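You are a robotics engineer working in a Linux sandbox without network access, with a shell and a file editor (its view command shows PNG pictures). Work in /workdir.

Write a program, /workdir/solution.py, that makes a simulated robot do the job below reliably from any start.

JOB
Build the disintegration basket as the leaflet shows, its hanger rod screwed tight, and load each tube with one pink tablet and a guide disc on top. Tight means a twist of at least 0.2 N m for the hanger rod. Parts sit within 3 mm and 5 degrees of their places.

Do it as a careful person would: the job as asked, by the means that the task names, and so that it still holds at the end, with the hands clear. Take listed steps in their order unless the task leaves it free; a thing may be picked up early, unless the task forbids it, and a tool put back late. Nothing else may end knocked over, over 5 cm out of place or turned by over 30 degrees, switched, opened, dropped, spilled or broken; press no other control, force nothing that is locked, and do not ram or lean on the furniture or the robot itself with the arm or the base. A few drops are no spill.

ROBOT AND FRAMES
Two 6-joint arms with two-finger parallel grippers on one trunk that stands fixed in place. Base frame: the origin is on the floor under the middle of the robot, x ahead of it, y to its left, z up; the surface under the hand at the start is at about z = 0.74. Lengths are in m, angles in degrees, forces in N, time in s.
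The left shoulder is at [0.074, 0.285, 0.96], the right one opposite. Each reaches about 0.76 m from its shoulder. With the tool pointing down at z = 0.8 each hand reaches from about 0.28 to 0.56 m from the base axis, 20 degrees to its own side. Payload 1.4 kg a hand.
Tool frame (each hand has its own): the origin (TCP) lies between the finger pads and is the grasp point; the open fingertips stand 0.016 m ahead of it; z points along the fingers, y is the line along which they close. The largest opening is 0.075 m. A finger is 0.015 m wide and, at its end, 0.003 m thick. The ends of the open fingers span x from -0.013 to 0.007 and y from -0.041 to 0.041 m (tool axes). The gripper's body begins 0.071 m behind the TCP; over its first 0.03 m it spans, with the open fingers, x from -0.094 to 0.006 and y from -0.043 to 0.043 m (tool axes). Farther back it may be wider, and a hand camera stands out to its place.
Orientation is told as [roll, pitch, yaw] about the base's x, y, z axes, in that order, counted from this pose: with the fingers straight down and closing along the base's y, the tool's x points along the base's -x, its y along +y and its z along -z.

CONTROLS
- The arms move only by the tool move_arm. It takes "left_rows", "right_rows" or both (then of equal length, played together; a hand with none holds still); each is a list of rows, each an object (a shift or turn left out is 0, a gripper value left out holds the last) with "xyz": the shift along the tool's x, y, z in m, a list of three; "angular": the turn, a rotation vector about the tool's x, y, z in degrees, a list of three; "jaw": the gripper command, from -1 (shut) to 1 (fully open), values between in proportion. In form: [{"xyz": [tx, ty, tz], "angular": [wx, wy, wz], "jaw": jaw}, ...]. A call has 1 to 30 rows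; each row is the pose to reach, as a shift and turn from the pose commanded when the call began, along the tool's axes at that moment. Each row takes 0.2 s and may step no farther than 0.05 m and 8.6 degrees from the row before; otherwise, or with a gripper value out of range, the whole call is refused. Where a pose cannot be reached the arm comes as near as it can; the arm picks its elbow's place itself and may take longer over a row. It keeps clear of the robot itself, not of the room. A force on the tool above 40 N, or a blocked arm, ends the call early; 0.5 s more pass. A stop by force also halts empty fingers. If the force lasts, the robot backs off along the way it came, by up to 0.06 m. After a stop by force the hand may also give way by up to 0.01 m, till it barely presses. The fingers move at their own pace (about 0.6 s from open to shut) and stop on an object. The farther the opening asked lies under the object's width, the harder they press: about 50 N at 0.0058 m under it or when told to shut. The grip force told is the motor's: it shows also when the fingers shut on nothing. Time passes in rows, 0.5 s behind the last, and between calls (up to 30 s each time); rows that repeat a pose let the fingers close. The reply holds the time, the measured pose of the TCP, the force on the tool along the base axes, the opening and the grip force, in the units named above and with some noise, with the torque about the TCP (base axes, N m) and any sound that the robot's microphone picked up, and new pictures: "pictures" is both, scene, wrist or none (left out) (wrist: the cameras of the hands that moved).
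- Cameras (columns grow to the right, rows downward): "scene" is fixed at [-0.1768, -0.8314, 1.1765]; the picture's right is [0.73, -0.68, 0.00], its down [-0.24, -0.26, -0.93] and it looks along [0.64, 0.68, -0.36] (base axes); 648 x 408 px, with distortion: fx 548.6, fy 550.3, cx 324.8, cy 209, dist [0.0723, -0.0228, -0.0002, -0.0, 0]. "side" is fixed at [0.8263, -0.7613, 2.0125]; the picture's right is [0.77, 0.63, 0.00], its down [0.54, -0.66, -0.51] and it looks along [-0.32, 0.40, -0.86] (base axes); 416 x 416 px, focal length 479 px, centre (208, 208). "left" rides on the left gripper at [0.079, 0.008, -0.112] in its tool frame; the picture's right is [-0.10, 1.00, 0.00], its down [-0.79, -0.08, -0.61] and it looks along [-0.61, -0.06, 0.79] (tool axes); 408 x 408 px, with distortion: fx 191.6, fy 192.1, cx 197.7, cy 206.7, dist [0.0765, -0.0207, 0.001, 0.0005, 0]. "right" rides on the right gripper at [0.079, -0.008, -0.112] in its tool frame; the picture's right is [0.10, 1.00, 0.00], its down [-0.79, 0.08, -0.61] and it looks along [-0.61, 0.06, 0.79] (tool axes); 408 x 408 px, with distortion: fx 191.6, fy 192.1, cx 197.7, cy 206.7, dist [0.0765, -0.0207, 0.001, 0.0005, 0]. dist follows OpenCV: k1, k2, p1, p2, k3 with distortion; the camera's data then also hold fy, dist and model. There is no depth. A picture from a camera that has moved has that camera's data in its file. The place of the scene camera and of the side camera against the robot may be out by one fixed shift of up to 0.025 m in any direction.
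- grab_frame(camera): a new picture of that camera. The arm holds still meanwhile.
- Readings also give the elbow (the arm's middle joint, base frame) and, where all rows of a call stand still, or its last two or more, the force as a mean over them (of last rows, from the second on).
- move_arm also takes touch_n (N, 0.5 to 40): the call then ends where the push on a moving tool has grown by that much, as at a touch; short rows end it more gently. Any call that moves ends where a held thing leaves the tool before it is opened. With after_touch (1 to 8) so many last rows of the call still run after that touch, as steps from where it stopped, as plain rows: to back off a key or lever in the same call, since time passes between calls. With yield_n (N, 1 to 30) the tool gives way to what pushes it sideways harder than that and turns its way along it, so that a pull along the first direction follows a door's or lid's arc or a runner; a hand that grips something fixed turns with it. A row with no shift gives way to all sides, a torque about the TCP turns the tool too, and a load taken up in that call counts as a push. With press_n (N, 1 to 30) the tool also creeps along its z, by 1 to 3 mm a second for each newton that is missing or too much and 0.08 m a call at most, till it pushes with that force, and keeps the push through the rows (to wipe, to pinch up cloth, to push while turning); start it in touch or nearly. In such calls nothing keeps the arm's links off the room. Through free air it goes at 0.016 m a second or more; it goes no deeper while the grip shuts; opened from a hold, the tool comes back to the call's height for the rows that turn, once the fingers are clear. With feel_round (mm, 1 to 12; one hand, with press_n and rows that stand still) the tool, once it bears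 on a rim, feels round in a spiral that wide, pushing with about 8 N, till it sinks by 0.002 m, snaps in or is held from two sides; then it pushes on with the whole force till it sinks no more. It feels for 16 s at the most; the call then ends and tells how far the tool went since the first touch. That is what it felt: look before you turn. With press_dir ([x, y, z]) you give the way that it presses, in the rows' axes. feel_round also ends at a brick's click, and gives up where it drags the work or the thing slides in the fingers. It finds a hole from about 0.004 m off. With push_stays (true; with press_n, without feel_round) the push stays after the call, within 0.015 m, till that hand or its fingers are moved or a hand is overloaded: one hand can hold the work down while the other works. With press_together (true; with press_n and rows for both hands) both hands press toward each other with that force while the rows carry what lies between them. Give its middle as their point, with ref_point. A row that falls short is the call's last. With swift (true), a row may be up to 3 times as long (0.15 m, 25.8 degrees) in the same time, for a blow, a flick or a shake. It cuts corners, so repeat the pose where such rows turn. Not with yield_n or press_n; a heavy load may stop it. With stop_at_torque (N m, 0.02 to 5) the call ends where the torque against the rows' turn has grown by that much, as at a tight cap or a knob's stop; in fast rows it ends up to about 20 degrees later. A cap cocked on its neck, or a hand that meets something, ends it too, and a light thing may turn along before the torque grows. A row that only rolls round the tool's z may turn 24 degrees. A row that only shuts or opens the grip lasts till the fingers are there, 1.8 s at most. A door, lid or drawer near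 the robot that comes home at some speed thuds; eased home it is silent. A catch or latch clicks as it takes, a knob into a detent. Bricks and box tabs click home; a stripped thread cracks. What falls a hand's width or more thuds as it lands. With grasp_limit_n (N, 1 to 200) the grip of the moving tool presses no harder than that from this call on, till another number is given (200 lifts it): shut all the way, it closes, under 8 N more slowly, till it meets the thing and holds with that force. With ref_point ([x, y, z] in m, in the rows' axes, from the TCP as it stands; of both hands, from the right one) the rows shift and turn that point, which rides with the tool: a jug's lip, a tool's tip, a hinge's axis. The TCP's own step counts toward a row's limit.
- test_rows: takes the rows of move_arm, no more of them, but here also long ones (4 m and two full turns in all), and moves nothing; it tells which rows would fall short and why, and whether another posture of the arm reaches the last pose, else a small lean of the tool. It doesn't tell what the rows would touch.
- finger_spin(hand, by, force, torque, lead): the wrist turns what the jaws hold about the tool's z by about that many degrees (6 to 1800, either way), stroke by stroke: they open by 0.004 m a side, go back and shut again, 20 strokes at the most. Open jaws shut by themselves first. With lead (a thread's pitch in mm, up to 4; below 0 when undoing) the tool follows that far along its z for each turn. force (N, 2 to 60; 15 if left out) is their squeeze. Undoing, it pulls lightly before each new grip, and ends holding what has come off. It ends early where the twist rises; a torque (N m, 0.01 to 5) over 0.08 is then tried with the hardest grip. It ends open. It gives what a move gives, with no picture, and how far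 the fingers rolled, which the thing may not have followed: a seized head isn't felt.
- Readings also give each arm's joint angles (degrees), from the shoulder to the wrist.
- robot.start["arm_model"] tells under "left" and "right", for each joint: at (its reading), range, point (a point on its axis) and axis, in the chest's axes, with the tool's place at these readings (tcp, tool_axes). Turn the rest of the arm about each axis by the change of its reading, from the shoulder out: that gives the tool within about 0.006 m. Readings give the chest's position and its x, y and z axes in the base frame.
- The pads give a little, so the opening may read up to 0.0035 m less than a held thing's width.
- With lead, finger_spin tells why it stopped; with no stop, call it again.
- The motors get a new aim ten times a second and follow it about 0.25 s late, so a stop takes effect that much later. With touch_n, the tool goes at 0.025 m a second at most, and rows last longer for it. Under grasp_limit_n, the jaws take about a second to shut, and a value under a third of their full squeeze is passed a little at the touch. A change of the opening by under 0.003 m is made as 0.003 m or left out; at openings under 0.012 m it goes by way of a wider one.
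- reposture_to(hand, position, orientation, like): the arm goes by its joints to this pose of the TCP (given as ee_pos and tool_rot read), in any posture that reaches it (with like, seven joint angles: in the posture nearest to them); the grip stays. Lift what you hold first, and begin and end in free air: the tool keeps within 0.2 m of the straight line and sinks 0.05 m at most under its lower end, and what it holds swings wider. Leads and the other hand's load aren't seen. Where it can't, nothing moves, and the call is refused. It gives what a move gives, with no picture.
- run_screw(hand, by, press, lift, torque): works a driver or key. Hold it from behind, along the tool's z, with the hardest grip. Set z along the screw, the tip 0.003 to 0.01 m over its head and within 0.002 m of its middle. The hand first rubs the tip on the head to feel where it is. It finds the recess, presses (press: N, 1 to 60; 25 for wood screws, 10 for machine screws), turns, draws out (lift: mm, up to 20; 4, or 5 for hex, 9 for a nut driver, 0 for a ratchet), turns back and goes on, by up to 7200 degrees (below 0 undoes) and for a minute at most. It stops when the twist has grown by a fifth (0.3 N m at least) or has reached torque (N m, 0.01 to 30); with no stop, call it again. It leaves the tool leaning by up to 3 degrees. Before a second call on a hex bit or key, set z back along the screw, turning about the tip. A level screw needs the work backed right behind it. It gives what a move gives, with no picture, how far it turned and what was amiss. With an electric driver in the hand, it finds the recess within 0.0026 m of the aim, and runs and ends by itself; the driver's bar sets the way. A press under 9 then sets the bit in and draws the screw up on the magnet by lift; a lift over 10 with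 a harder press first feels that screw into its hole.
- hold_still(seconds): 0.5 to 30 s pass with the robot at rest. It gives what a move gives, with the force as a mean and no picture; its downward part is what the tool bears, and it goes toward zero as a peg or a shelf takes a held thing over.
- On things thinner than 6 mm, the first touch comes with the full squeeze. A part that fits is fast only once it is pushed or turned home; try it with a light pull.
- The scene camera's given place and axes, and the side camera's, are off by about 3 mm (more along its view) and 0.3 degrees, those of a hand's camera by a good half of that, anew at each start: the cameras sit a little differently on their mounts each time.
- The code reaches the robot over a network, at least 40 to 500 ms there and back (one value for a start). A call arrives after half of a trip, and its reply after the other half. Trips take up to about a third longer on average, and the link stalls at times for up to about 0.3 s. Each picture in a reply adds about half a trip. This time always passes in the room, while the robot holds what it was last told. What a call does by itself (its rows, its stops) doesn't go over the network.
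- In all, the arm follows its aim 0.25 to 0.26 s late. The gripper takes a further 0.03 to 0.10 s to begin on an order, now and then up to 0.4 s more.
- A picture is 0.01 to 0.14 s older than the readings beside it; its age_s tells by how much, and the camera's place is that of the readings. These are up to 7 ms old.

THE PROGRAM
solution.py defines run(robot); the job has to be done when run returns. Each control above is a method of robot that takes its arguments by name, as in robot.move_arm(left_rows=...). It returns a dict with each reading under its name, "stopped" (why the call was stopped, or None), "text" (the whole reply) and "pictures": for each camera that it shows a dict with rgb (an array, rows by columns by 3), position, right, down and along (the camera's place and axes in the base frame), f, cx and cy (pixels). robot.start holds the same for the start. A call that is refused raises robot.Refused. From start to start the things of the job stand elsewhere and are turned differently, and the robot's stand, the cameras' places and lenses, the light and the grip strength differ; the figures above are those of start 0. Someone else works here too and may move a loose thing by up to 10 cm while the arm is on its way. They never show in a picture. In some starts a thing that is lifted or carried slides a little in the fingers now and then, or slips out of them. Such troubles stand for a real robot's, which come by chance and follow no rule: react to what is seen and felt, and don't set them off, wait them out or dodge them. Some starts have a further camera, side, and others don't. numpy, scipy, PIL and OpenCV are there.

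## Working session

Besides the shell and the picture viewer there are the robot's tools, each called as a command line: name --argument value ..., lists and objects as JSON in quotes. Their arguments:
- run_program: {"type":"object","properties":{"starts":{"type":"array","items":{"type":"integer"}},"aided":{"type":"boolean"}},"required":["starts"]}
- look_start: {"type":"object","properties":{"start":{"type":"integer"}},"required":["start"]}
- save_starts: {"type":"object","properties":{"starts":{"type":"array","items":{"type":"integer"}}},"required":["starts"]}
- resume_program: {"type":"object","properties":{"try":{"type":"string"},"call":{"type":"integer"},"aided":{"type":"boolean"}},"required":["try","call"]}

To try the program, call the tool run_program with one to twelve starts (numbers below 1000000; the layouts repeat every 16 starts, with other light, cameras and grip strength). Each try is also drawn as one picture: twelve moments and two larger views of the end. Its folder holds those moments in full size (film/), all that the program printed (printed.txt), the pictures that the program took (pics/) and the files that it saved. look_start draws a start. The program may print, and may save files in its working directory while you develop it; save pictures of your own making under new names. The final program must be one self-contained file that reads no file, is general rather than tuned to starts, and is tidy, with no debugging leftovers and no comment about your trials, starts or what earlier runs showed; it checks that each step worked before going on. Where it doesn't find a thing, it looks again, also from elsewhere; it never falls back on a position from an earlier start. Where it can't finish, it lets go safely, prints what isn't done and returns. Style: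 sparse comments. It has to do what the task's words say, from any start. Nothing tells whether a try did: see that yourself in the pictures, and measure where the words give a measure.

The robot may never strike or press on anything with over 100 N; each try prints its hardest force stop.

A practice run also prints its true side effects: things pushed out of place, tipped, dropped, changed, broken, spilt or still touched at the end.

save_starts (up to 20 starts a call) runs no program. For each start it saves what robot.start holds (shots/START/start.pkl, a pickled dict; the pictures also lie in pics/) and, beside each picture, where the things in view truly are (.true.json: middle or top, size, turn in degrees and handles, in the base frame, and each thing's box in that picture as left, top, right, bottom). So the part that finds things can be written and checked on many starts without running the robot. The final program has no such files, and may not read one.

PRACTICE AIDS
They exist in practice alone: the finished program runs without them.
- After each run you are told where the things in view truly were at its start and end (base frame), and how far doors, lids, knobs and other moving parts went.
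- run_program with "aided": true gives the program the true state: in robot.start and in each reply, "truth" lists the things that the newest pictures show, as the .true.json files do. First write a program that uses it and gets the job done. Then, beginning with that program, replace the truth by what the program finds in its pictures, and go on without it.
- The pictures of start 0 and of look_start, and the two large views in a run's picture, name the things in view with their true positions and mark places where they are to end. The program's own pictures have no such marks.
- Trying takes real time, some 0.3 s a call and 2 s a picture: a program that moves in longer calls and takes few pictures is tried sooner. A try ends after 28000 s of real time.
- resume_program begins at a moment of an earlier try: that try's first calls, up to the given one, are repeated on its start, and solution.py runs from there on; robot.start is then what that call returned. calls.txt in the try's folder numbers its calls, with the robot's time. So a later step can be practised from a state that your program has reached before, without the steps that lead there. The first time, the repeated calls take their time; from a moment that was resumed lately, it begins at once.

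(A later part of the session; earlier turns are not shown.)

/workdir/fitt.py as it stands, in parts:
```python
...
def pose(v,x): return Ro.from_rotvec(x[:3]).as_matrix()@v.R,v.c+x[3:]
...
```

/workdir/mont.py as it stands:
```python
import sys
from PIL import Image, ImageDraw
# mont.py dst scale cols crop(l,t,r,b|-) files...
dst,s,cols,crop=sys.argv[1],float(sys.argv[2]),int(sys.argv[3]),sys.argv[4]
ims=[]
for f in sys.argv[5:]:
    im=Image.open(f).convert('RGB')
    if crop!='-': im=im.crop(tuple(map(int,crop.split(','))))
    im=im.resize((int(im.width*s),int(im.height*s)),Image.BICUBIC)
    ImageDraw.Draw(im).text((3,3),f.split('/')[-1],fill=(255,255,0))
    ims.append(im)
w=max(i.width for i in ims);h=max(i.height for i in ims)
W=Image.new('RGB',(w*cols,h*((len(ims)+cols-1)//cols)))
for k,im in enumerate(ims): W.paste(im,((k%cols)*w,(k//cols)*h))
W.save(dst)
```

View /workdir/v/a.png

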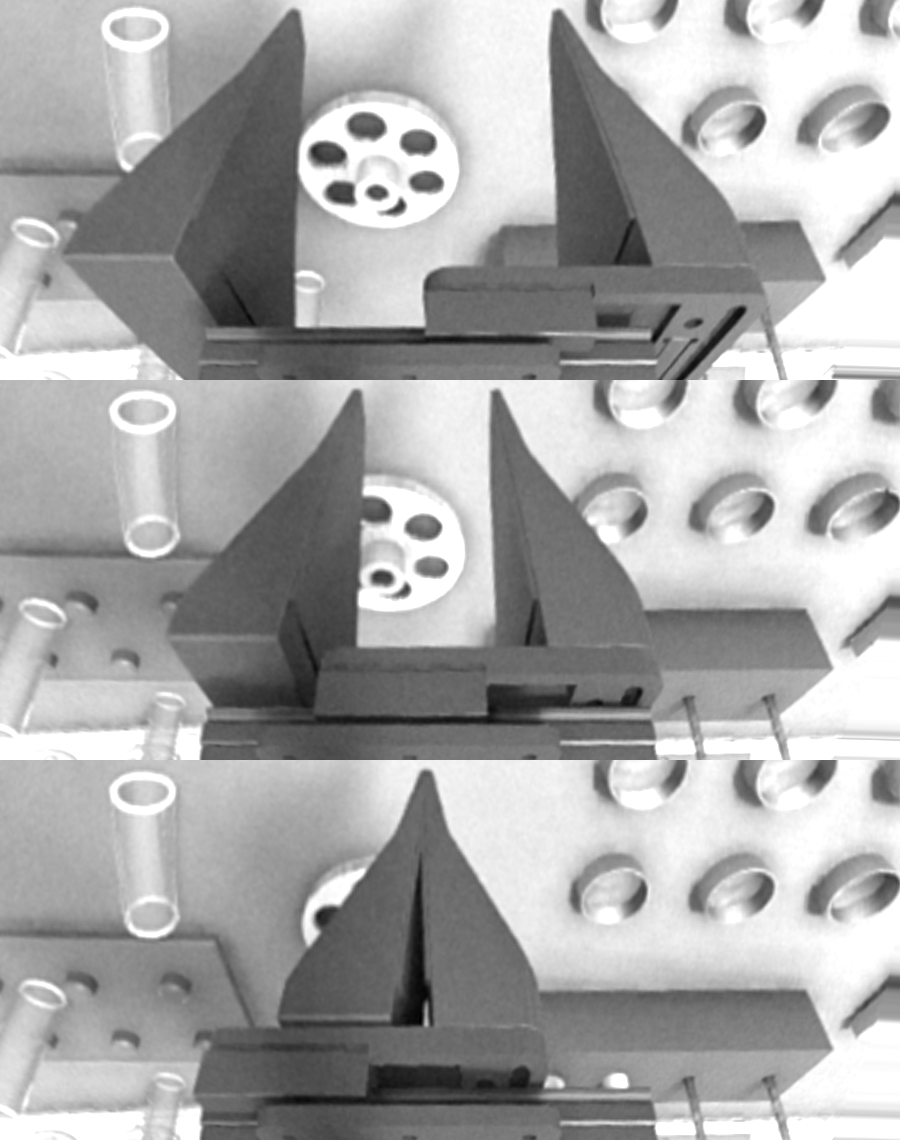

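```bash
mkdir -p /workdir/src; cd /workdir
cat > src/p1_base.py <<'E'
"""Builds the disintegration basket and loads its tubes, guided by the two hand cameras.

Poses are 4x4 matrices in the base frame, lengths in metres, angles in radians.
"""
import itertools

import cv2
import numpy as np
from scipy import ndimage
from scipy.optimize import least_squares
from scipy.spatial.transform import Rotation

DEG = np.pi / 180
MM = 1e-3
X, Y, Z = 0, 1, 2

TABLE = 0.74
PLATE_R, HOLE_RING = 48 * MM, 31 * MM
PLATE_Z = TABLE + 25 * MM
POCKET_DEPTH = 4 * MM
TUBE_R, TUBE_LEN = 13 * MM, 77.5 * MM
LID_THICK, HUB_R, HUB_HEIGHT = 9 * MM, 12.3 * MM, 15 * MM
TABLET_R, TABLET_THICK = 6 * MM, 6 * MM
DISC_R, DISC_THICK = 10.35 * MM, 9.5 * MM
HOLE_ANGLES = (90 + 60 * np.arange(6)) * DEG
HOLES = HOLE_RING * np.c_[np.cos(HOLE_ANGLES), np.sin(HOLE_ANGLES), np.zeros(6)]


class Setback(Exception):
    """A step did not work out; it may be tried again."""


# ---------------------------------------------------------------- geometry

def rot(axis, angle):
    i, j = (axis + 1) % 3, (axis + 2) % 3
    T = np.tile(np.eye(4), np.shape(angle) + (1, 1))
    T[..., i, i] = T[..., j, j] = np.cos(angle)
    T[..., j, i] = np.sin(angle)
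    T[..., i, j] = -np.sin(angle)
    return T


def at(p):
    T = np.tile(np.eye(4), np.shape(p)[:-1] + (1, 1))
    T[..., :3, 3] = p
    return T


def shift(x=0., y=0., z=0.):
    return at(np.stack(np.broadcast_arrays(x, y, z), -1))


def twist(v):
    """Pose from a shift and a rotation vector."""
    v = np.asarray(v, float)
    T = at(v[..., :3])
    T[..., :3, :3] = Rotation.from_rotvec(v[..., 3:]).as_matrix()
    return T


def untwist(T):
    return np.concatenate([T[..., :3, 3], Rotation.from_matrix(T[..., :3, :3]).as_rotvec()], -1)


def carry(T, points):
    return points @ np.swapaxes(T[..., :3, :3], -1, -2) + T[..., None, :3, 3]


def norm(v):
    return np.linalg.norm(v, axis=-1)


def unit(v):
    return v / norm(v)[..., None]


def wrap(angle, period=2 * np.pi):
    return (angle + period / 2) % period - period / 2


def bearing(v):
    return np.arctan2(v[..., 1], v[..., 0])


def grid(*axes):
    return [a.ravel() for a in np.meshgrid(*axes, indexing='ij')]


inv = np.linalg.inv
DOWN = np.diag([-1., 1., -1., 1.])


def facing(yaw, lean):
    """Tool orientation with the fingers leaning from straight down toward the direction yaw."""
    return rot(Z, yaw) @ rot(Y, -lean) @ DOWN


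# ---------------------------------------------------------------- the arms

UPPER_ARM, FOREARM, ELBOW_BEND, WRIST = 0.264, 0.2523, 0.24, 0.0742
WRIST_TO_TCP = np.array([0.044, 0, 0.1664])
JOINT_LOW = np.array([-148, -88, 2, -88, -88, -118]) * DEG
JOINT_HIGH = np.array([148, 118, 175, 88, 88, 118]) * DEG
MAX_OPENING = 75 * MM
CAMERA_MOUNT = {
    'left': shift(0.079, 0.0078, -0.113) @ rot(Z, 95.59 * DEG) @ rot(X, -37.74 * DEG),
    'right': shift(0.0793, -0.0082, -0.1116) @ rot(Z, 84.41 * DEG) @ rot(X, -37.72 * DEG)}


def link_frames(root, q):
    q = np.moveaxis(q, -1, 0)
    elbow = at(root) @ rot(Z, q[0]) @ shift(x=0.02) @ rot(Y, q[1]) @ shift(z=UPPER_ARM)
    forearm = elbow @ rot(Y, q[2] - ELBOW_BEND) @ shift(z=FOREARM)
    wrist = forearm @ rot(Y, q[3] + ELBOW_BEND) @ shift(z=WRIST)
    return elbow, forearm, wrist, wrist @ rot(X, q[4]) @ rot(Z, q[5]) @ at(WRIST_TO_TCP)


def forward(root, q):
    return link_frames(root, q)[-1]


def inverse(root, T):
    """Joint angles for tool poses; NaN where the arm is too short."""
    w = T[..., :3, 3] - T[..., :3, :3] @ WRIST_TO_TCP - root
    swing = bearing(w)
    M = rot(Z, -swing) @ T
    dip = np.arctan2(M[..., 0, 2], M[..., 2, 2]) % (2 * np.pi)
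    N = rot(Y, -dip) @ M
    r = norm(w[..., :2]) - 0.02 - WRIST * np.sin(dip)
    z = w[..., 2] - WRIST * np.cos(dip)
    c = (r * r + z * z - UPPER_ARM ** 2 - FOREARM ** 2) / (2 * UPPER_ARM * FOREARM)
    bend = np.arccos(np.where(abs(c) <= 1, c, np.nan))
    shoulder = np.arctan2(r, z) - np.arctan2(FOREARM * np.sin(bend), UPPER_ARM + FOREARM * np.cos(bend))
    elbow = bend + ELBOW_BEND
    return np.stack([swing, shoulder, elbow, dip - shoulder - elbow,
                     np.arctan2(-N[..., 1, 2], N[..., 2, 2]), np.arctan2(-N[..., 0, 1], N[..., 0, 0])], -1)


def finger_points():
    """Surface points of one finger; y counts outward from its pad."""
    points = []
    for z in (16, 13, 10, 6, 2, -3, -9, -16, -25, -36, -50, -64):
        back = np.interp(z, (-50, -14, 10, 16), (-94, -38, -13, -7))
        thick = np.interp(z, (-55, -19, -10, 0, 16), (29, 10.3, 6.8, 4.7, 3))
        xs = np.linspace(back, 7.5, int((7.5 - back) / (5 if z > -5 else 11)) + 2)
        points += [(x, y, z) for x in xs for y in (0, thick)]
    return np.array(points) * MM


def palm_balls():
    """Balls (x, y, z, radius) round the gripper's body and its camera."""
    balls = [(x, y, z, 12) for x in (-84, -64, -44, -24, -4) for y in (-36, -12, 12, 36) for z in (-80, -96)]
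    balls += [(-44, 0, z, 34) for z in (-120, -145, -170)]
    balls += [(x, 0, -125, 9) for x in (0, 20, 40, 60)] + [(87, y, -122, 16) for y in (-8, 8)]
    return np.array(balls, float) * MM


FINGER, PALM = finger_points(), palm_balls()


def hand_balls(opening):
    finger = np.c_[FINGER + [0, opening / 2, 0], np.zeros(len(FINGER))]
    return np.vstack([finger, finger * [1, -1, 1, 1], PALM])
E
cat > src/p2_view.py <<'E'


# ---------------------------------------------------------------- pictures

def sample(image, uv, mode=cv2.INTER_LINEAR):
    uv = np.asarray(uv, np.float32)
    flat = uv.reshape(-1, uv.shape[-2], 2)
    values = cv2.remap(image, flat, None, mode, borderMode=cv2.BORDER_REPLICATE)
    return values.reshape(uv.shape[:-1] + image.shape[2:])


class View:
    """One picture of a hand camera. Its pose follows the arm's calibration."""

    def __init__(self, arm, picture):
        self.arm, self.opening = arm, arm.opening
        self.rgb = picture['rgb'].astype(np.float32)
        self.grey = self.rgb.mean(2)
        self.focal = np.array([picture['f'], picture.get('fy', picture['f'])])
        self.centre = np.array([picture['cx'], picture['cy']])
        self.dist = np.array(picture.get('dist', np.zeros(5)), float)
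        given = at(picture['position'])
        given[:3, :3] = Rotation.from_matrix(np.transpose([picture[k] for k in ('right', 'down', 'along')])).as_matrix()
        self.reading = inverse(arm.root, given @ inv(CAMERA_MOUNT[arm.side]))
        self.update()
        self.open_sky = self.not_hidden_by_hand()

    def update(self):
        self.tool = forward(self.arm.root, self.reading + self.arm.offset)
        self.pose = self.tool @ self.arm.mount
        self.eye = self.pose[:3, 3]

    def image_of(self, local):
        x, y = np.moveaxis(local[..., :2] / np.maximum(local[..., 2:], 0.3 * norm(local)[..., None]), -1, 0)
        k1, k2, p1, p2 = self.dist[:4]
        r = x * x + y * y
        gain = 1 + k1 * np.minimum(r, 2.5) + k2 * np.minimum(r, 2.5) ** 2
        return np.stack([x * gain + 2 * p1 * x * y + p2 * (r + 2 * x * x),
                         y * gain + p1 * (r + 2 * y * y) + 2 * p2 * x * y], -1) * self.focal + self.centre

    def pixel(self, points):
        return self.image_of((points - self.eye) @ self.pose[:3, :3])

    def ray(self, uv):
        K = np.array([[self.focal[0], 0, self.centre[0]], [0, self.focal[1], self.centre[1]], [0, 0, 1]])
        flat = cv2.undistortPoints(np.array(uv, float).reshape(-1, 1, 2), K, self.dist)[:, 0]
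        return unit(np.c_[flat, np.ones(len(flat))] @ self.pose[:3, :3].T).reshape(np.shape(uv)[:-1] + (3,))

    def at_height(self, uv, z):
        d = self.ray(uv)
        return self.eye + d * ((z - self.eye[2]) / np.minimum(d[..., 2], -0.02))[..., None]

    def not_hidden_by_hand(self):
        mask = np.zeros(self.grey.shape, np.uint8)
        mask[2:-2, 2:-2] = 1
        finger = FINGER + [0, self.opening / 2, 0]
        body = np.transpose(grid((-0.094, 0.008), (-0.052, 0.052), (-0.058, -0.15)))
        parts = [finger[(finger[:, 2] >= low) & (finger[:, 2] <= high)] * [1, side, 1]
                 for side in (-1, 1) for low, high in ((-0.017, 1), (-1, -0.015))]
        for part in parts + [body]:
            uv = self.image_of(carry(inv(self.arm.mount), part))
            cv2.fillConvexPoly(mask, cv2.convexHull(uv.round().astype(np.int32)), 0)
        return cv2.erode(mask, np.ones((5, 5), np.uint8))

    def shows(self, points):
        return sample(self.open_sky, self.pixel(np.atleast_2d(points)), cv2.INTER_NEAREST) > 0

    def plan(self, image, xs, ys, z):
        """The picture laid onto a level plane, and where that plane is in view."""
        uv = self.pixel(np.stack(np.broadcast_arrays(xs[:, None], ys[None, :], z), -1))
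        return sample(image, uv), sample(self.open_sky, uv, cv2.INTER_NEAREST) > 0


# ---------------------------------------------------------------- fitting outlines to pictures

def circle(centre, radius, count, eye):
    """Points, tangents and outward normals of a level circle, and which points face the eye."""
    a = (np.arange(count) + 0.5) * 2 * np.pi / count
    out = np.c_[np.cos(a), np.sin(a), 0 * a]
    points = np.asarray(centre) + radius * out
    return points, np.cross([0, 0, 1.], out), out, ((eye - points) * out).sum(1) > 0


def outline(*pieces):
    """Joins pieces (points, tangents, directions to the darker side, which of them to keep)."""
    return [np.concatenate([piece[k][piece[3]] for piece in pieces]) for k in range(3)]


def behind_post(points, eye, centre, radius, low, high):
    """Which points an upright cylinder hides from the eye."""
    heights = np.linspace(low, high, 8)[:, None]
    t = np.clip((heights - points[:, 2]) / (eye[2] - points[:, 2]), 0, 1)[..., None]
    crossing = points + t * (eye - points)
    return ((norm(crossing[..., :2] - centre[:2]) < radius) & (t[..., 0] > 0)).any(0)


def find_edges(view, image, T, shape, reach):
    """Searches across each point of an outline for a step in brightness, or a bright line if it has no dark side."""
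    points, tangents, darker = shape(carry(inv(T), view.eye[None])[0])
    uv, along, across = (view.pixel(carry(T, points + 1e-4 * d)) for d in (0, tangents, darker))
    along = unit(along - uv + 1e-12)
    normal = along[:, ::-1] * [-1, 1]
    normal *= np.where(((across - uv) * normal).sum(1) < 0, -1, 1)[:, None]
    steps = np.arange(-reach - 2, reach + 2.01, 0.5)
    line = uv[:, None] + normal[:, None] * steps[:, None]
    profile = sum(sample(image, line + k * along[:, None], cv2.INTER_CUBIC) for k in (-0.8, 0, 0.8)) / 3
    ridge = profile[:, 4:-4] - (profile[:, :-8] + profile[:, 8:]) / 2
    response = np.where(norm(darker)[:, None] > 0, profile[:, 3:-5] - profile[:, 5:-3], ridge / 2)
    before, here, after = response[:, :-2], response[:, 1:-1], response[:, 2:]
    steps = steps[5:-5]
    peaks = np.where((here >= before) & (here > after), here, 0)
    best = np.arange(len(uv)), (peaks * np.exp(-0.5 * (steps / reach) ** 2)).argmax(1)
    offset = steps[best[1]] + (before - after)[best] / (4 * np.minimum((before - 2 * here + after)[best], -1e-6))
    seen = sample(view.open_sky, uv, cv2.INTER_NEAREST) > 0
    found = seen & (peaks[best] > 0.025 * view.level)
    return points[found], (uv + normal * offset[:, None])[found], normal[found], seen.sum()


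class Fit:
    """The pose of an outline that best matches some pictures, held near a guess by slack (in its own axes)."""

    def __init__(self, views, shape, guess, slack, reaches=(4, 3, 2, 1.5)):
        slack = np.asarray(slack, float)
        x = np.zeros(6)
        probes = np.vstack([np.zeros(6), np.eye(6) * 1e-5])
        for reach in reaches:
            edges = [find_edges(v, v.grey, guess @ twist(x * slack), shape, reach) for v in views]
            for _ in range(3):
                T = guess @ twist(x * slack + probes)
                errors = np.hstack([((v.pixel(carry(T, p)) - uv) * n).sum(-1) for v, (p, uv, n, _) in zip(views, edges)])
                miss, slope = errors[0], (errors[1:] - errors[0]) * 1e5 * slack[:, None]
                weighted = slope / (1 + (miss / (0.25 * reach)) ** 2) / 0.6 ** 2
                information = weighted @ slope.T + np.eye(6)
                x -= np.linalg.solve(information, weighted @ miss + x)
        self.pose = guess @ twist(x * slack)
        self.place = self.pose[:3, 3]
        self.spread = inv(information) * np.outer(slack, slack)
        self.count = int((abs(miss) < 0.7).sum())
        self.quality = self.count / max(sum(e[3] for e in edges), 1)


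def slack(across, up, tilt, spin):
    return [across * MM, across * MM, up * MM, tilt * DEG, tilt * DEG, spin * DEG]


def hole_rims(eye, near_radius, far_radius, far_drop):
    for centre in HOLES:
        points, tangents, out, near = circle(centre, near_radius, 24, eye)
        points[~near] = centre + far_radius * out[~near] - [0, 0, far_drop]
        yield points, tangents, -out, np.ones(24, bool)


def base_shape(eye):
    """The lower plate on its stand, about the middle of the plate's top."""
    points, tangents, out, near = circle((0, 0, 0), PLATE_R, 72, eye)
    points[near, 2] = -6.4 * MM
    pieces = [(points, tangents, out, np.ones(72, bool)), *hole_rims(eye, 13.95 * MM, 13.4 * MM, 1 * MM)]
    for x, y in itertools.product((-63 * MM, 63 * MM), repeat=2):
        pieces.append(circle((x, y, -14.7 * MM), 4 * MM, 10, eye)[:3] + (np.ones(10, bool),))
    return outline(*pieces)
E
```

```text
(no output)
```

```bash
cd /workdir; python - <<'E'
s=open('src/p2_view.py').read()
s=s.replace("""        self.open_sky = self.not_hidden_by_hand()
""","""        self.open_sky = self.not_hidden_by_hand()
        self.level = float(np.median(self.grey[60:260][self.open_sky[60:260] > 0]))
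""")
open('src/p2_view.py','w').write(s)
E
cat > src/p3_arm.py <<'E'


# ---------------------------------------------------------------- moving

SLACK_SIDE = np.array([1.0, 0, 0, 0, 1.0, 1.0]) * DEG


def straight(start, end, step=0.01):
    """Poses along a straight line, without its start."""
    move = untwist(inv(start) @ end)
    count = int(max(norm(move[:3]) / step, norm(move[3:]) / (170 * DEG * step))) + 1
    return start @ twist(move * np.linspace(0, 1, count + 1)[1:, None])


class Arm:
    """An arm whose true joint angles are its readings plus offsets that the camera finds."""

    def __init__(self, robot, side):
        self.robot, self.side = robot, side
        self.outward = 1 if side == 'left' else -1
        self.root = np.array(robot.start['chest position']) + [0.06, 0.3 * self.outward, 0]
        self.offset = np.zeros(6)
        self.mount = CAMERA_MOUNT[side]
        self.take(robot.start)
        self.aim = self.reading
        self.load = np.zeros((0, 4))

    def take(self, reply):
        self.reply = reply
        roll, pitch, yaw = np.array(reply[self.side + '_tool_rot']) * DEG
        read = at(reply[self.side + '_ee_pos']) @ rot(Z, yaw) @ rot(Y, pitch) @ rot(X, roll) @ DOWN
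        self.reading = inverse(self.root, read)
        if np.isnan(self.reading).any():
            self.reading[1:4] = np.array(reply[self.side + '_joint angles'])[[1, 3, 4]] * DEG
        self.opening = reply[self.side + '_width']

    @property
    def joints(self):
        return self.reading + self.offset

    @property
    def tool(self):
        return forward(self.root, self.joints)

    def solve(self, T, margin=3 * DEG):
        """True joint angles for tool poses, NaN where out of reach."""
        q = inverse(self.root, T)
        read = q - self.offset
        fine = ((read > JOINT_LOW + margin) & (read < JOINT_HIGH - margin)).all(-1) & (read[..., 2] > ELBOW_BEND + margin)
        return np.where(fine[..., None], q, np.nan)

    def reaches(self, T, margin=3 * DEG):
        return ~np.isnan(self.solve(T, margin)[..., 0])

    def play(self, aims, opening=None, pace=0.04, look=False, **options):
        """Runs through joint aims, at least one row each. Returns a view if asked; a stop is left in self.stopped."""
        path = [self.aim]
        for q in aims:
            fine = forward(self.root, np.linspace(path[-1], q, 13))
            steps = untwist(inv(fine[:-1]) @ fine[1:])
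            count = int(12 * max(norm(steps[:, :3]).max() / pace, norm(steps[:, 3:]).max() / (190 * DEG * pace))) + 1
            path += list(np.linspace(path[-1], q, count + 1)[1:])
        jaw = {} if opening is None else {'jaw': float(np.clip(2 * opening / MAX_OPENING - 1, -1, 1))}
        for first in range(1, len(path), 20):
            part = np.array(path[first:first + 20])
            moves = untwist(inv(forward(self.root, self.aim)) @ forward(self.root, part))
            rows = [{'xyz': m[:3].tolist(), 'angular': (m[3:] / DEG).tolist(), **jaw} for m in moves]
            if look and first + 20 >= len(path):
                options['pictures'] = 'wrist'
            self.take(self.robot.move_arm(**{self.side + '_rows': rows}, **options))
            self.stopped = self.reply['stopped'] or next((key for key in self.reply if 'out of reach' in key), None)
            self.aim = self.reading if self.stopped else part[-1]
            if self.stopped:
                break
        return self.look() if look else None

    def look(self):
        pictures = self.reply.get('pictures') or {}
        if self.side not in pictures:
            pictures = self.robot.grab_frame(camera=self.side)['pictures']
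        return View(self, pictures[self.side])

    def travel(self, waypoints, **options):
        """Goes through true joint angles and ends from one side, so that the joints' play always lies alike."""
        *aims, goal = np.array(waypoints) - self.offset
        return self.play(aims + [goal + SLACK_SIDE] * 2 + [goal + SLACK_SIDE / 2, goal, goal], **options)
E
cat > src/dev.py <<'E'


# ================================================================ development only
import pickle as _pickle, time as _time, traceback as _tb
np.set_printoptions(precision=4, suppress=True, linewidth=200)


class Logged:
    def __init__(s, robot):
        s._r = robot; s.start = robot.start; s.Refused = robot.Refused; s.log = [('start', {}, robot.start)]; s.tag = ''

    def __getattr__(s, name):
        def call(**kw):
            rep = getattr(s._r, name)(**kw)
            s.log.append((name, dict(kw, tag=s.tag), dict(rep)))
            return rep
        return call

    def save(s, **extra):
        _pickle.dump(dict(log=s.log, **extra), open('log.pkl', 'wb'))
E
cat > build.py <<'E'
import sys,glob
parts=sorted(glob.glob('src/p[0-9]*.py'))
extra=[] if sys.argv[1]=='final' else ['src/dev.py']+['src/'+a+'.py' for a in sys.argv[1:]]
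open('solution.py','w').write(''.join(open(f).read() for f in parts+extra))
compile(open('solution.py').read(),'solution.py','exec')
E
cat > src/x_survey.py <<'E'


def run(robot):
    robot = Logged(robot)
    arms = [Arm(robot, s) for s in ('left', 'right')]
    def pose(a, swing, r, z, lean, yaw=0):
        s = -a.outward * swing * DEG
        return a.solve(at(a.root * [1, 1, 0]) @ rot(Z, s) @ shift(r, 0, z) @ facing(yaw * DEG, lean * DEG))
    for a in arms:
        robot.tag = 'park'
        a.travel([pose(a, -10, .17, 1.0, 0)], opening=0)
    for a in arms:
        robot.tag = 'survey'
        for sw, r, z, lean in [(-15, .26, .98, 0), (12, .26, .98, 0), (42, .26, .98, 0), (45, .44, .98, 15), (28, .44, .98, 15), (10, .44, .98, 15), (-10, .44, .98, 15)]:
            q = pose(a, sw, r, z, lean)
            v = a.travel([q], look=True)
            print(a.side, sw, a.stopped, ((a.reading - a.aim) / DEG).round(2), a.reply[a.side + '_wrist_force'])
        robot.tag = 'park'
        a.travel([pose(a, -10, .17, 1.0, 0)])
    robot.save()
E
python build.py x_survey; python - <<'E'
exec(open('solution.py').read())
d=_pickle.load(open('shots/0/start.pkl','rb'))
class R: start=d
for s in('left','right'):
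    a=Arm(R,s);print(a.reading/DEG,d[s+'_joint angles'])
    for sw, r, z, lean in [(-10,.17,1,0),(-15, .26, .98, 0),(45, .44, .98, 15)]:
        print(a.solve(at(a.root * [1, 1, 0]) @ rot(Z, -a.outward*sw*DEG) @ shift(r, 0, z) @ facing(0, lean * DEG))/DEG)
    v=View(a,d['pictures'][s]);print(v.reading/DEG,v.level,v.eye,d['pictures'][s]['position'])
    cv2.imwrite(f'v/{s}.png',(v.rgb*np.where(v.open_sky[...,None]>0,1,[1.5,.8,.8])).clip(0,255)[...,::-1].astype(np.uint8))
E
python mont.py v/a.png 1.5 2 - v/left.png v/right.png
```

```text
[-47.0873  22.8957  78.9867  77.9126  -0.219  -46.8869] [47.1, 22.8, 0.0, 79.1, 77.9, 90.3, 46.9]
[ 10.     -12.5306 111.1222  81.4084  -0.      -0.    ]
[15.      6.8977 97.2369 75.8654 -0.      0.    ]
[-45.      35.3024  57.4499  72.2478   0.       0.    ]
[-47.1102  22.8271  79.0689  77.8411  -0.1899 -46.8976] 106.33333587646484 [0.1926 0.0337 1.0834] [0.1926 0.0337 1.0834]
[  7.725    2.1742 104.4982  73.1022  -0.1709   7.8249] [7.7, 2.2, 0.0, 104.5, 73.0, 89.8, 7.9]
[-10.     -12.5306 111.1222  81.4084  -0.       0.    ]
[-15.       6.8977  97.2369  75.8654  -0.      -0.    ]
[45.     35.3024 57.4499 72.2478 -0.     -0.    ]
[  7.6848   2.1394 104.5673  73.0475  -0.1397   7.8278] 107.0 [ 0.2166 -0.2698  1.0815] [ 0.2166 -0.2698  1.0815]
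```

View /workdir/v/a.png

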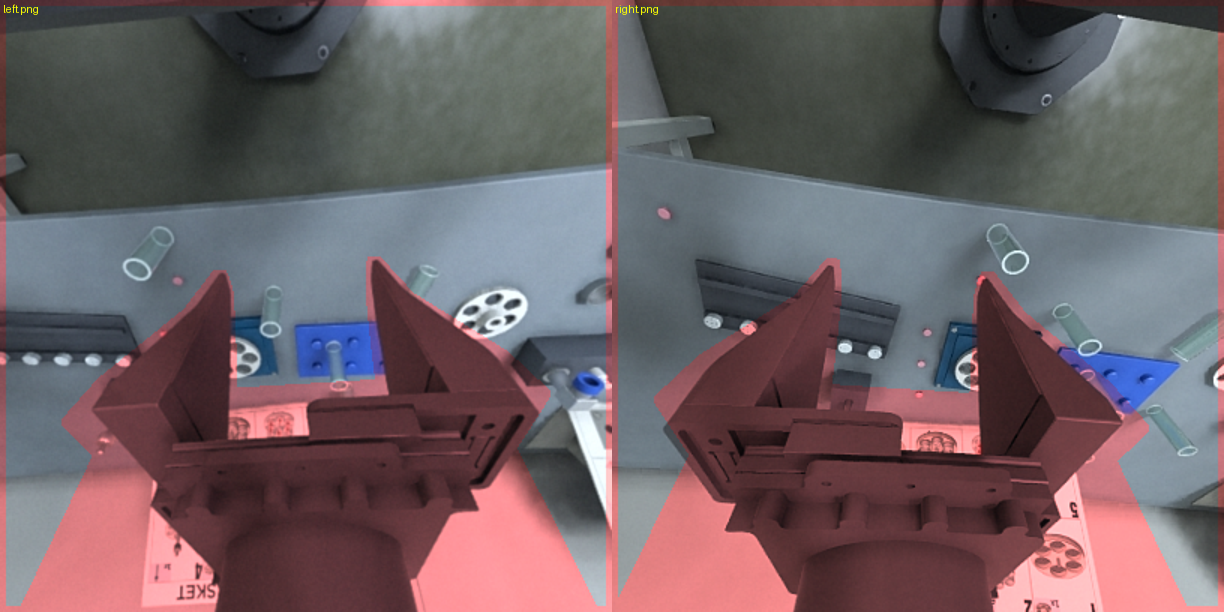

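```bash
cd /workdir; sed -i 's/-36, -50, -64):/-36, -50, -64, -78):/' src/p1_base.py; sed -i 's/pose(a, -10, .17, 1.0, 0)/pose(a, -10, .2, 1.0, 0)/; /print(a.side, sw/c\            if a.stopped: print(a.side, sw, a.stopped)' src/x_survey.py; python build.py x_survey
```

```text
(no output)
```

run_program --starts '[16,17,18,19]' --aided true

```text
start 16: the program ran to its end; ended at 45 s after 18 calls; force stops 0; side effects: none; picture: runs/006_start16/film.png
truly, at the start (base frame, m): basket tube middle [0.68, 0.086, 0.779], turned 146.0 degrees; pink test tablet middle [0.734, -0.351, 0.743], turned -115.0 degrees; guide disc middle [0.542, -0.288, 0.759], turned -98.0 degrees; basket tube middle [0.439, -0.025, 0.779], turned 42.0 degrees; pink test tablet middle [0.368, -0.539, 0.743], turned -32.0 degrees; guide disc middle [0.536, -0.334, 0.759], turned -98.0 degrees; basket tube middle [0.34, -0.152, 0.779], turned 23.0 degrees; pink test tablet middle [0.504, -0.211, 0.743], turned -119.0 degrees; guide disc middle [0.529, -0.379, 0.759], turned -98.0 degrees; basket tube middle [0.628, 0.224, 0.779], turned -88.0 degrees; pink test tablet middle [0.573, -0.21, 0.743], turned 88.0 degrees; guide disc middle [0.523, -0.425, 0.759], turned -98.0 degrees; basket tube middle [0.448, 0.175, 0.753], turned -107.0 degrees; pink test tablet middle [0.404, -0.155, 0.743], turned 12.0 degrees; guide disc middle [0.517, -0.47, 0.759], turned -98.0 degrees; basket tube middle [0.554, 0.061, 0.787], turned 120.0 degrees
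truly, at the end (base frame, m): basket tube middle [0.68, 0.086, 0.779], turned 146.0 degrees; pink test tablet middle [0.734, -0.351, 0.743], turned -115.0 degrees; guide disc middle [0.542, -0.288, 0.759], turned -98.0 degrees; basket tube middle [0.439, -0.025, 0.779], turned 42.0 degrees; pink test tablet middle [0.368, -0.539, 0.743], turned -32.0 degrees; guide disc middle [0.536, -0.334, 0.759], turned -98.0 degrees; basket tube middle [0.34, -0.152, 0.779], turned 23.0 degrees; pink test tablet middle [0.504, -0.211, 0.743], turned -119.0 degrees; guide disc middle [0.529, -0.379, 0.759], turned -98.0 degrees; basket tube middle [0.628, 0.224, 0.779], turned -88.0 degrees; pink test tablet middle [0.573, -0.21, 0.743], turned 88.0 degrees; guide disc middle [0.523, -0.425, 0.759], turned -98.0 degrees; basket tube middle [0.448, 0.175, 0.753], turned -107.0 degrees; pink test tablet middle [0.404, -0.155, 0.743], turned 12.0 degrees; guide disc middle [0.517, -0.47, 0.759], turned -98.0 degrees; basket tube middle [0.554, 0.061, 0.787], turned 120.0 degrees

start 17: the program ran to its end; ended at 49 s after 18 calls; force stops 0; side effects: none; picture: runs/006_start17/film.png
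truly, at the start (base frame, m): basket tube middle [0.637, 0.297, 0.779], turned 123.0 degrees; pink test tablet middle [0.325, 0.004, 0.743], turned 130.0 degrees; guide disc middle [0.389, -0.171, 0.759], turned -77.0 degrees; basket tube middle [0.428, 0.116, 0.779], turned 140.0 degrees; pink test tablet middle [0.528, -0.242, 0.743], turned 159.0 degrees; guide disc middle [0.399, -0.216, 0.759], turned -77.0 degrees; basket tube middle [0.596, -0.061, 0.779], turned 158.0 degrees; pink test tablet middle [0.503, -0.126, 0.743], turned 41.0 degrees; guide disc middle [0.41, -0.261, 0.759], turned -77.0 degrees; basket tube middle [0.52, 0.389, 0.779], turned 62.0 degrees; pink test tablet middle [0.373, -0.252, 0.749], turned -6.0 degrees; guide disc middle [0.42, -0.306, 0.759], turned -77.0 degrees; basket tube middle [0.276, 0.033, 0.779], turned -45.0 degrees; pink test tablet middle [0.266, -0.331, 0.743], turned -142.0 degrees; guide disc middle [0.43, -0.351, 0.759], turned -77.0 degrees; basket tube middle [0.5, 0.103, 0.779], turned -65.0 degrees
truly, at the end (base frame, m): basket tube middle [0.637, 0.297, 0.779], turned 123.0 degrees; pink test tablet middle [0.325, 0.004, 0.743], turned 130.0 degrees; guide disc middle [0.389, -0.171, 0.759], turned -77.0 degrees; basket tube middle [0.428, 0.116, 0.779], turned 140.0 degrees; pink test tablet middle [0.528, -0.242, 0.743], turned 159.0 degrees; guide disc middle [0.399, -0.216, 0.759], turned -77.0 degrees; basket tube middle [0.596, -0.061, 0.779], turned 158.0 degrees; pink test tablet middle [0.503, -0.126, 0.743], turned 41.0 degrees; guide disc middle [0.41, -0.261, 0.759], turned -77.0 degrees; basket tube middle [0.52, 0.389, 0.779], turned 62.0 degrees; pink test tablet middle [0.373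, -0.252, 0.749], turned -6.0 degrees; guide disc middle [0.42, -0.306, 0.759], turned -77.0 degrees; basket tube middle [0.276, 0.033, 0.779], turned -45.0 degrees; pink test tablet middle [0.266, -0.331, 0.743], turned -142.0 degrees; guide disc middle [0.43, -0.351, 0.759], turned -77.0 degrees; basket tube middle [0.5, 0.103, 0.779], turned -65.0 degrees

start 18: the program ran to its end; ended at 44 s after 18 calls; force stops 0; side effects: none; picture: runs/006_start18/film.png
truly, at the start (base frame, m): basket tube middle [0.342, 0.146, 0.779], turned -109.0 degrees; pink test tablet middle [0.543, -0.294, 0.743], turned 143.0 degrees; guide disc middle [0.391, -0.145, 0.759], turned -92.0 degrees; basket tube middle [0.281, 0.079, 0.779], turned -172.0 degrees; guide disc middle [0.39, -0.191, 0.759], turned -92.0 degrees; basket tube middle [0.528, 0.337, 0.787], turned 22.0 degrees; pink test tablet middle [0.47, -0.372, 0.743], turned -150.0 degrees; guide disc middle [0.388, -0.237, 0.759], turned -92.0 degrees; basket tube middle [0.363, 0.27, 0.753], turned 99.0 degrees; pink test tablet middle [0.261, -0.282, 0.743], turned 5.0 degrees; guide disc middle [0.387, -0.283, 0.759], turned -92.0 degrees; basket tube middle [0.566, -0.09, 0.779], turned 149.0 degrees; pink test tablet middle [0.511, -0.229, 0.743], turned 112.0 degrees; guide disc middle [0.385, -0.329, 0.759], turned -92.0 degrees; basket tube middle [0.596, 0.006, 0.779], turned 125.0 degrees; pink test tablet middle [0.467, -0.195, 0.743], turned 80.0 degrees
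truly, at the end (base frame, m): basket tube middle [0.342, 0.146, 0.779], turned -109.0 degrees; pink test tablet middle [0.543, -0.294, 0.743], turned 143.0 degrees; guide disc middle [0.391, -0.145, 0.759], turned -92.0 degrees; basket tube middle [0.281, 0.079, 0.779], turned -172.0 degrees; pink test tablet middle [0.59, -0.042, 0.743], turned -136.0 degrees; guide disc middle [0.39, -0.191, 0.759], turned -92.0 degrees; basket tube middle [0.528, 0.337, 0.787], turned 22.0 degrees; pink test tablet middle [0.47, -0.372, 0.743], turned -150.0 degrees; guide disc middle [0.388, -0.237, 0.759], turned -92.0 degrees; basket tube middle [0.363, 0.27, 0.753], turned 99.0 degrees; pink test tablet middle [0.261, -0.282, 0.743], turned 5.0 degrees; guide disc middle [0.387, -0.283, 0.759], turned -92.0 degrees; basket tube middle [0.566, -0.09, 0.779], turned 149.0 degrees; pink test tablet middle [0.511, -0.229, 0.743], turned 112.0 degrees; guide disc middle [0.385, -0.329, 0.759], turned -92.0 degrees; basket tube middle [0.596, 0.006, 0.779], turned 125.0 degrees

start 19: the program ran to its end; ended at 43 s after 18 calls; force stops 0; side effects: none; picture: runs/006_start19/film.png
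truly, at the start (base frame, m): basket tube middle [0.599, 0.355, 0.779], turned -152.0 degrees; pink test tablet middle [0.311, 0.127, 0.743], turned -34.0 degrees; guide disc middle [0.381, -0.206, 0.759], turned -88.0 degrees; basket tube middle [0.271, 0.078, 0.779], turned -8.0 degrees; pink test tablet middle [0.499, -0.454, 0.743], turned -50.0 degrees; guide disc middle [0.382, -0.252, 0.759], turned -88.0 degrees; basket tube middle [0.576, -0.006, 0.779], turned -153.0 degrees; pink test tablet middle [0.495, -0.403, 0.743], turned -1.0 degrees; guide disc middle [0.383, -0.298, 0.759], turned -88.0 degrees; basket tube middle [0.586, 0.138, 0.753], turned 88.0 degrees; pink test tablet middle [0.56, -0.116, 0.743], turned -83.0 degrees; guide disc middle [0.384, -0.344, 0.759], turned -88.0 degrees; basket tube middle [0.525, 0.267, 0.787], turned -158.0 degrees; pink test tablet middle [0.459, -0.27, 0.743], turned -175.0 degrees; guide disc middle [0.386, -0.39, 0.759], turned -88.0 degrees; basket tube middle [0.478, 0.047, 0.779], turned -69.0 degrees
truly, at the end (base frame, m): basket tube middle [0.599, 0.355, 0.779], turned -152.0 degrees; pink test tablet middle [0.311, 0.127, 0.743], turned -34.0 degrees; guide disc middle [0.381, -0.206, 0.759], turned -88.0 degrees; basket tube middle [0.271, 0.078, 0.779], turned -8.0 degrees; pink test tablet middle [0.499, -0.454, 0.743], turned -50.0 degrees; guide disc middle [0.382, -0.252, 0.759], turned -88.0 degrees; basket tube middle [0.576, -0.006, 0.779], turned -153.0 degrees; pink test tablet middle [0.495, -0.403, 0.743], turned -1.0 degrees; guide disc middle [0.383, -0.298, 0.759], turned -88.0 degrees; basket tube middle [0.586, 0.138, 0.753], turned 88.0 degrees; guide disc middle [0.384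, -0.344, 0.759], turned -88.0 degrees; basket tube middle [0.525, 0.267, 0.787], turned -158.0 degrees; pink test tablet middle [0.459, -0.27, 0.743], turned -175.0 degrees; guide disc middle [0.386, -0.39, 0.759], turned -88.0 degrees; basket tube middle [0.478, 0.047, 0.779], turned -69.0 degrees; pink test tablet middle [0.257, -0.27, 0.743], turned -18.0 degrees
```

```bash
cd /workdir; ls runs runs/006*
```

```text
runs:
002_start0
003_start0
004_start0
005_start0
006_start16
006_start17
006_start18
006_start19

runs/006_start16:
calls.txt
film
film.png
log.pkl
pics
printed.txt
solution.py

runs/006_start17:
calls.txt
film
film.png
log.pkl
pics
printed.txt
solution.py

runs/006_start18:
calls.txt
film
film.png
log.pkl
pics
printed.txt
solution.py

runs/006_start19:
calls.txt
film
film.png
log.pkl
pics
printed.txt
solution.py
```

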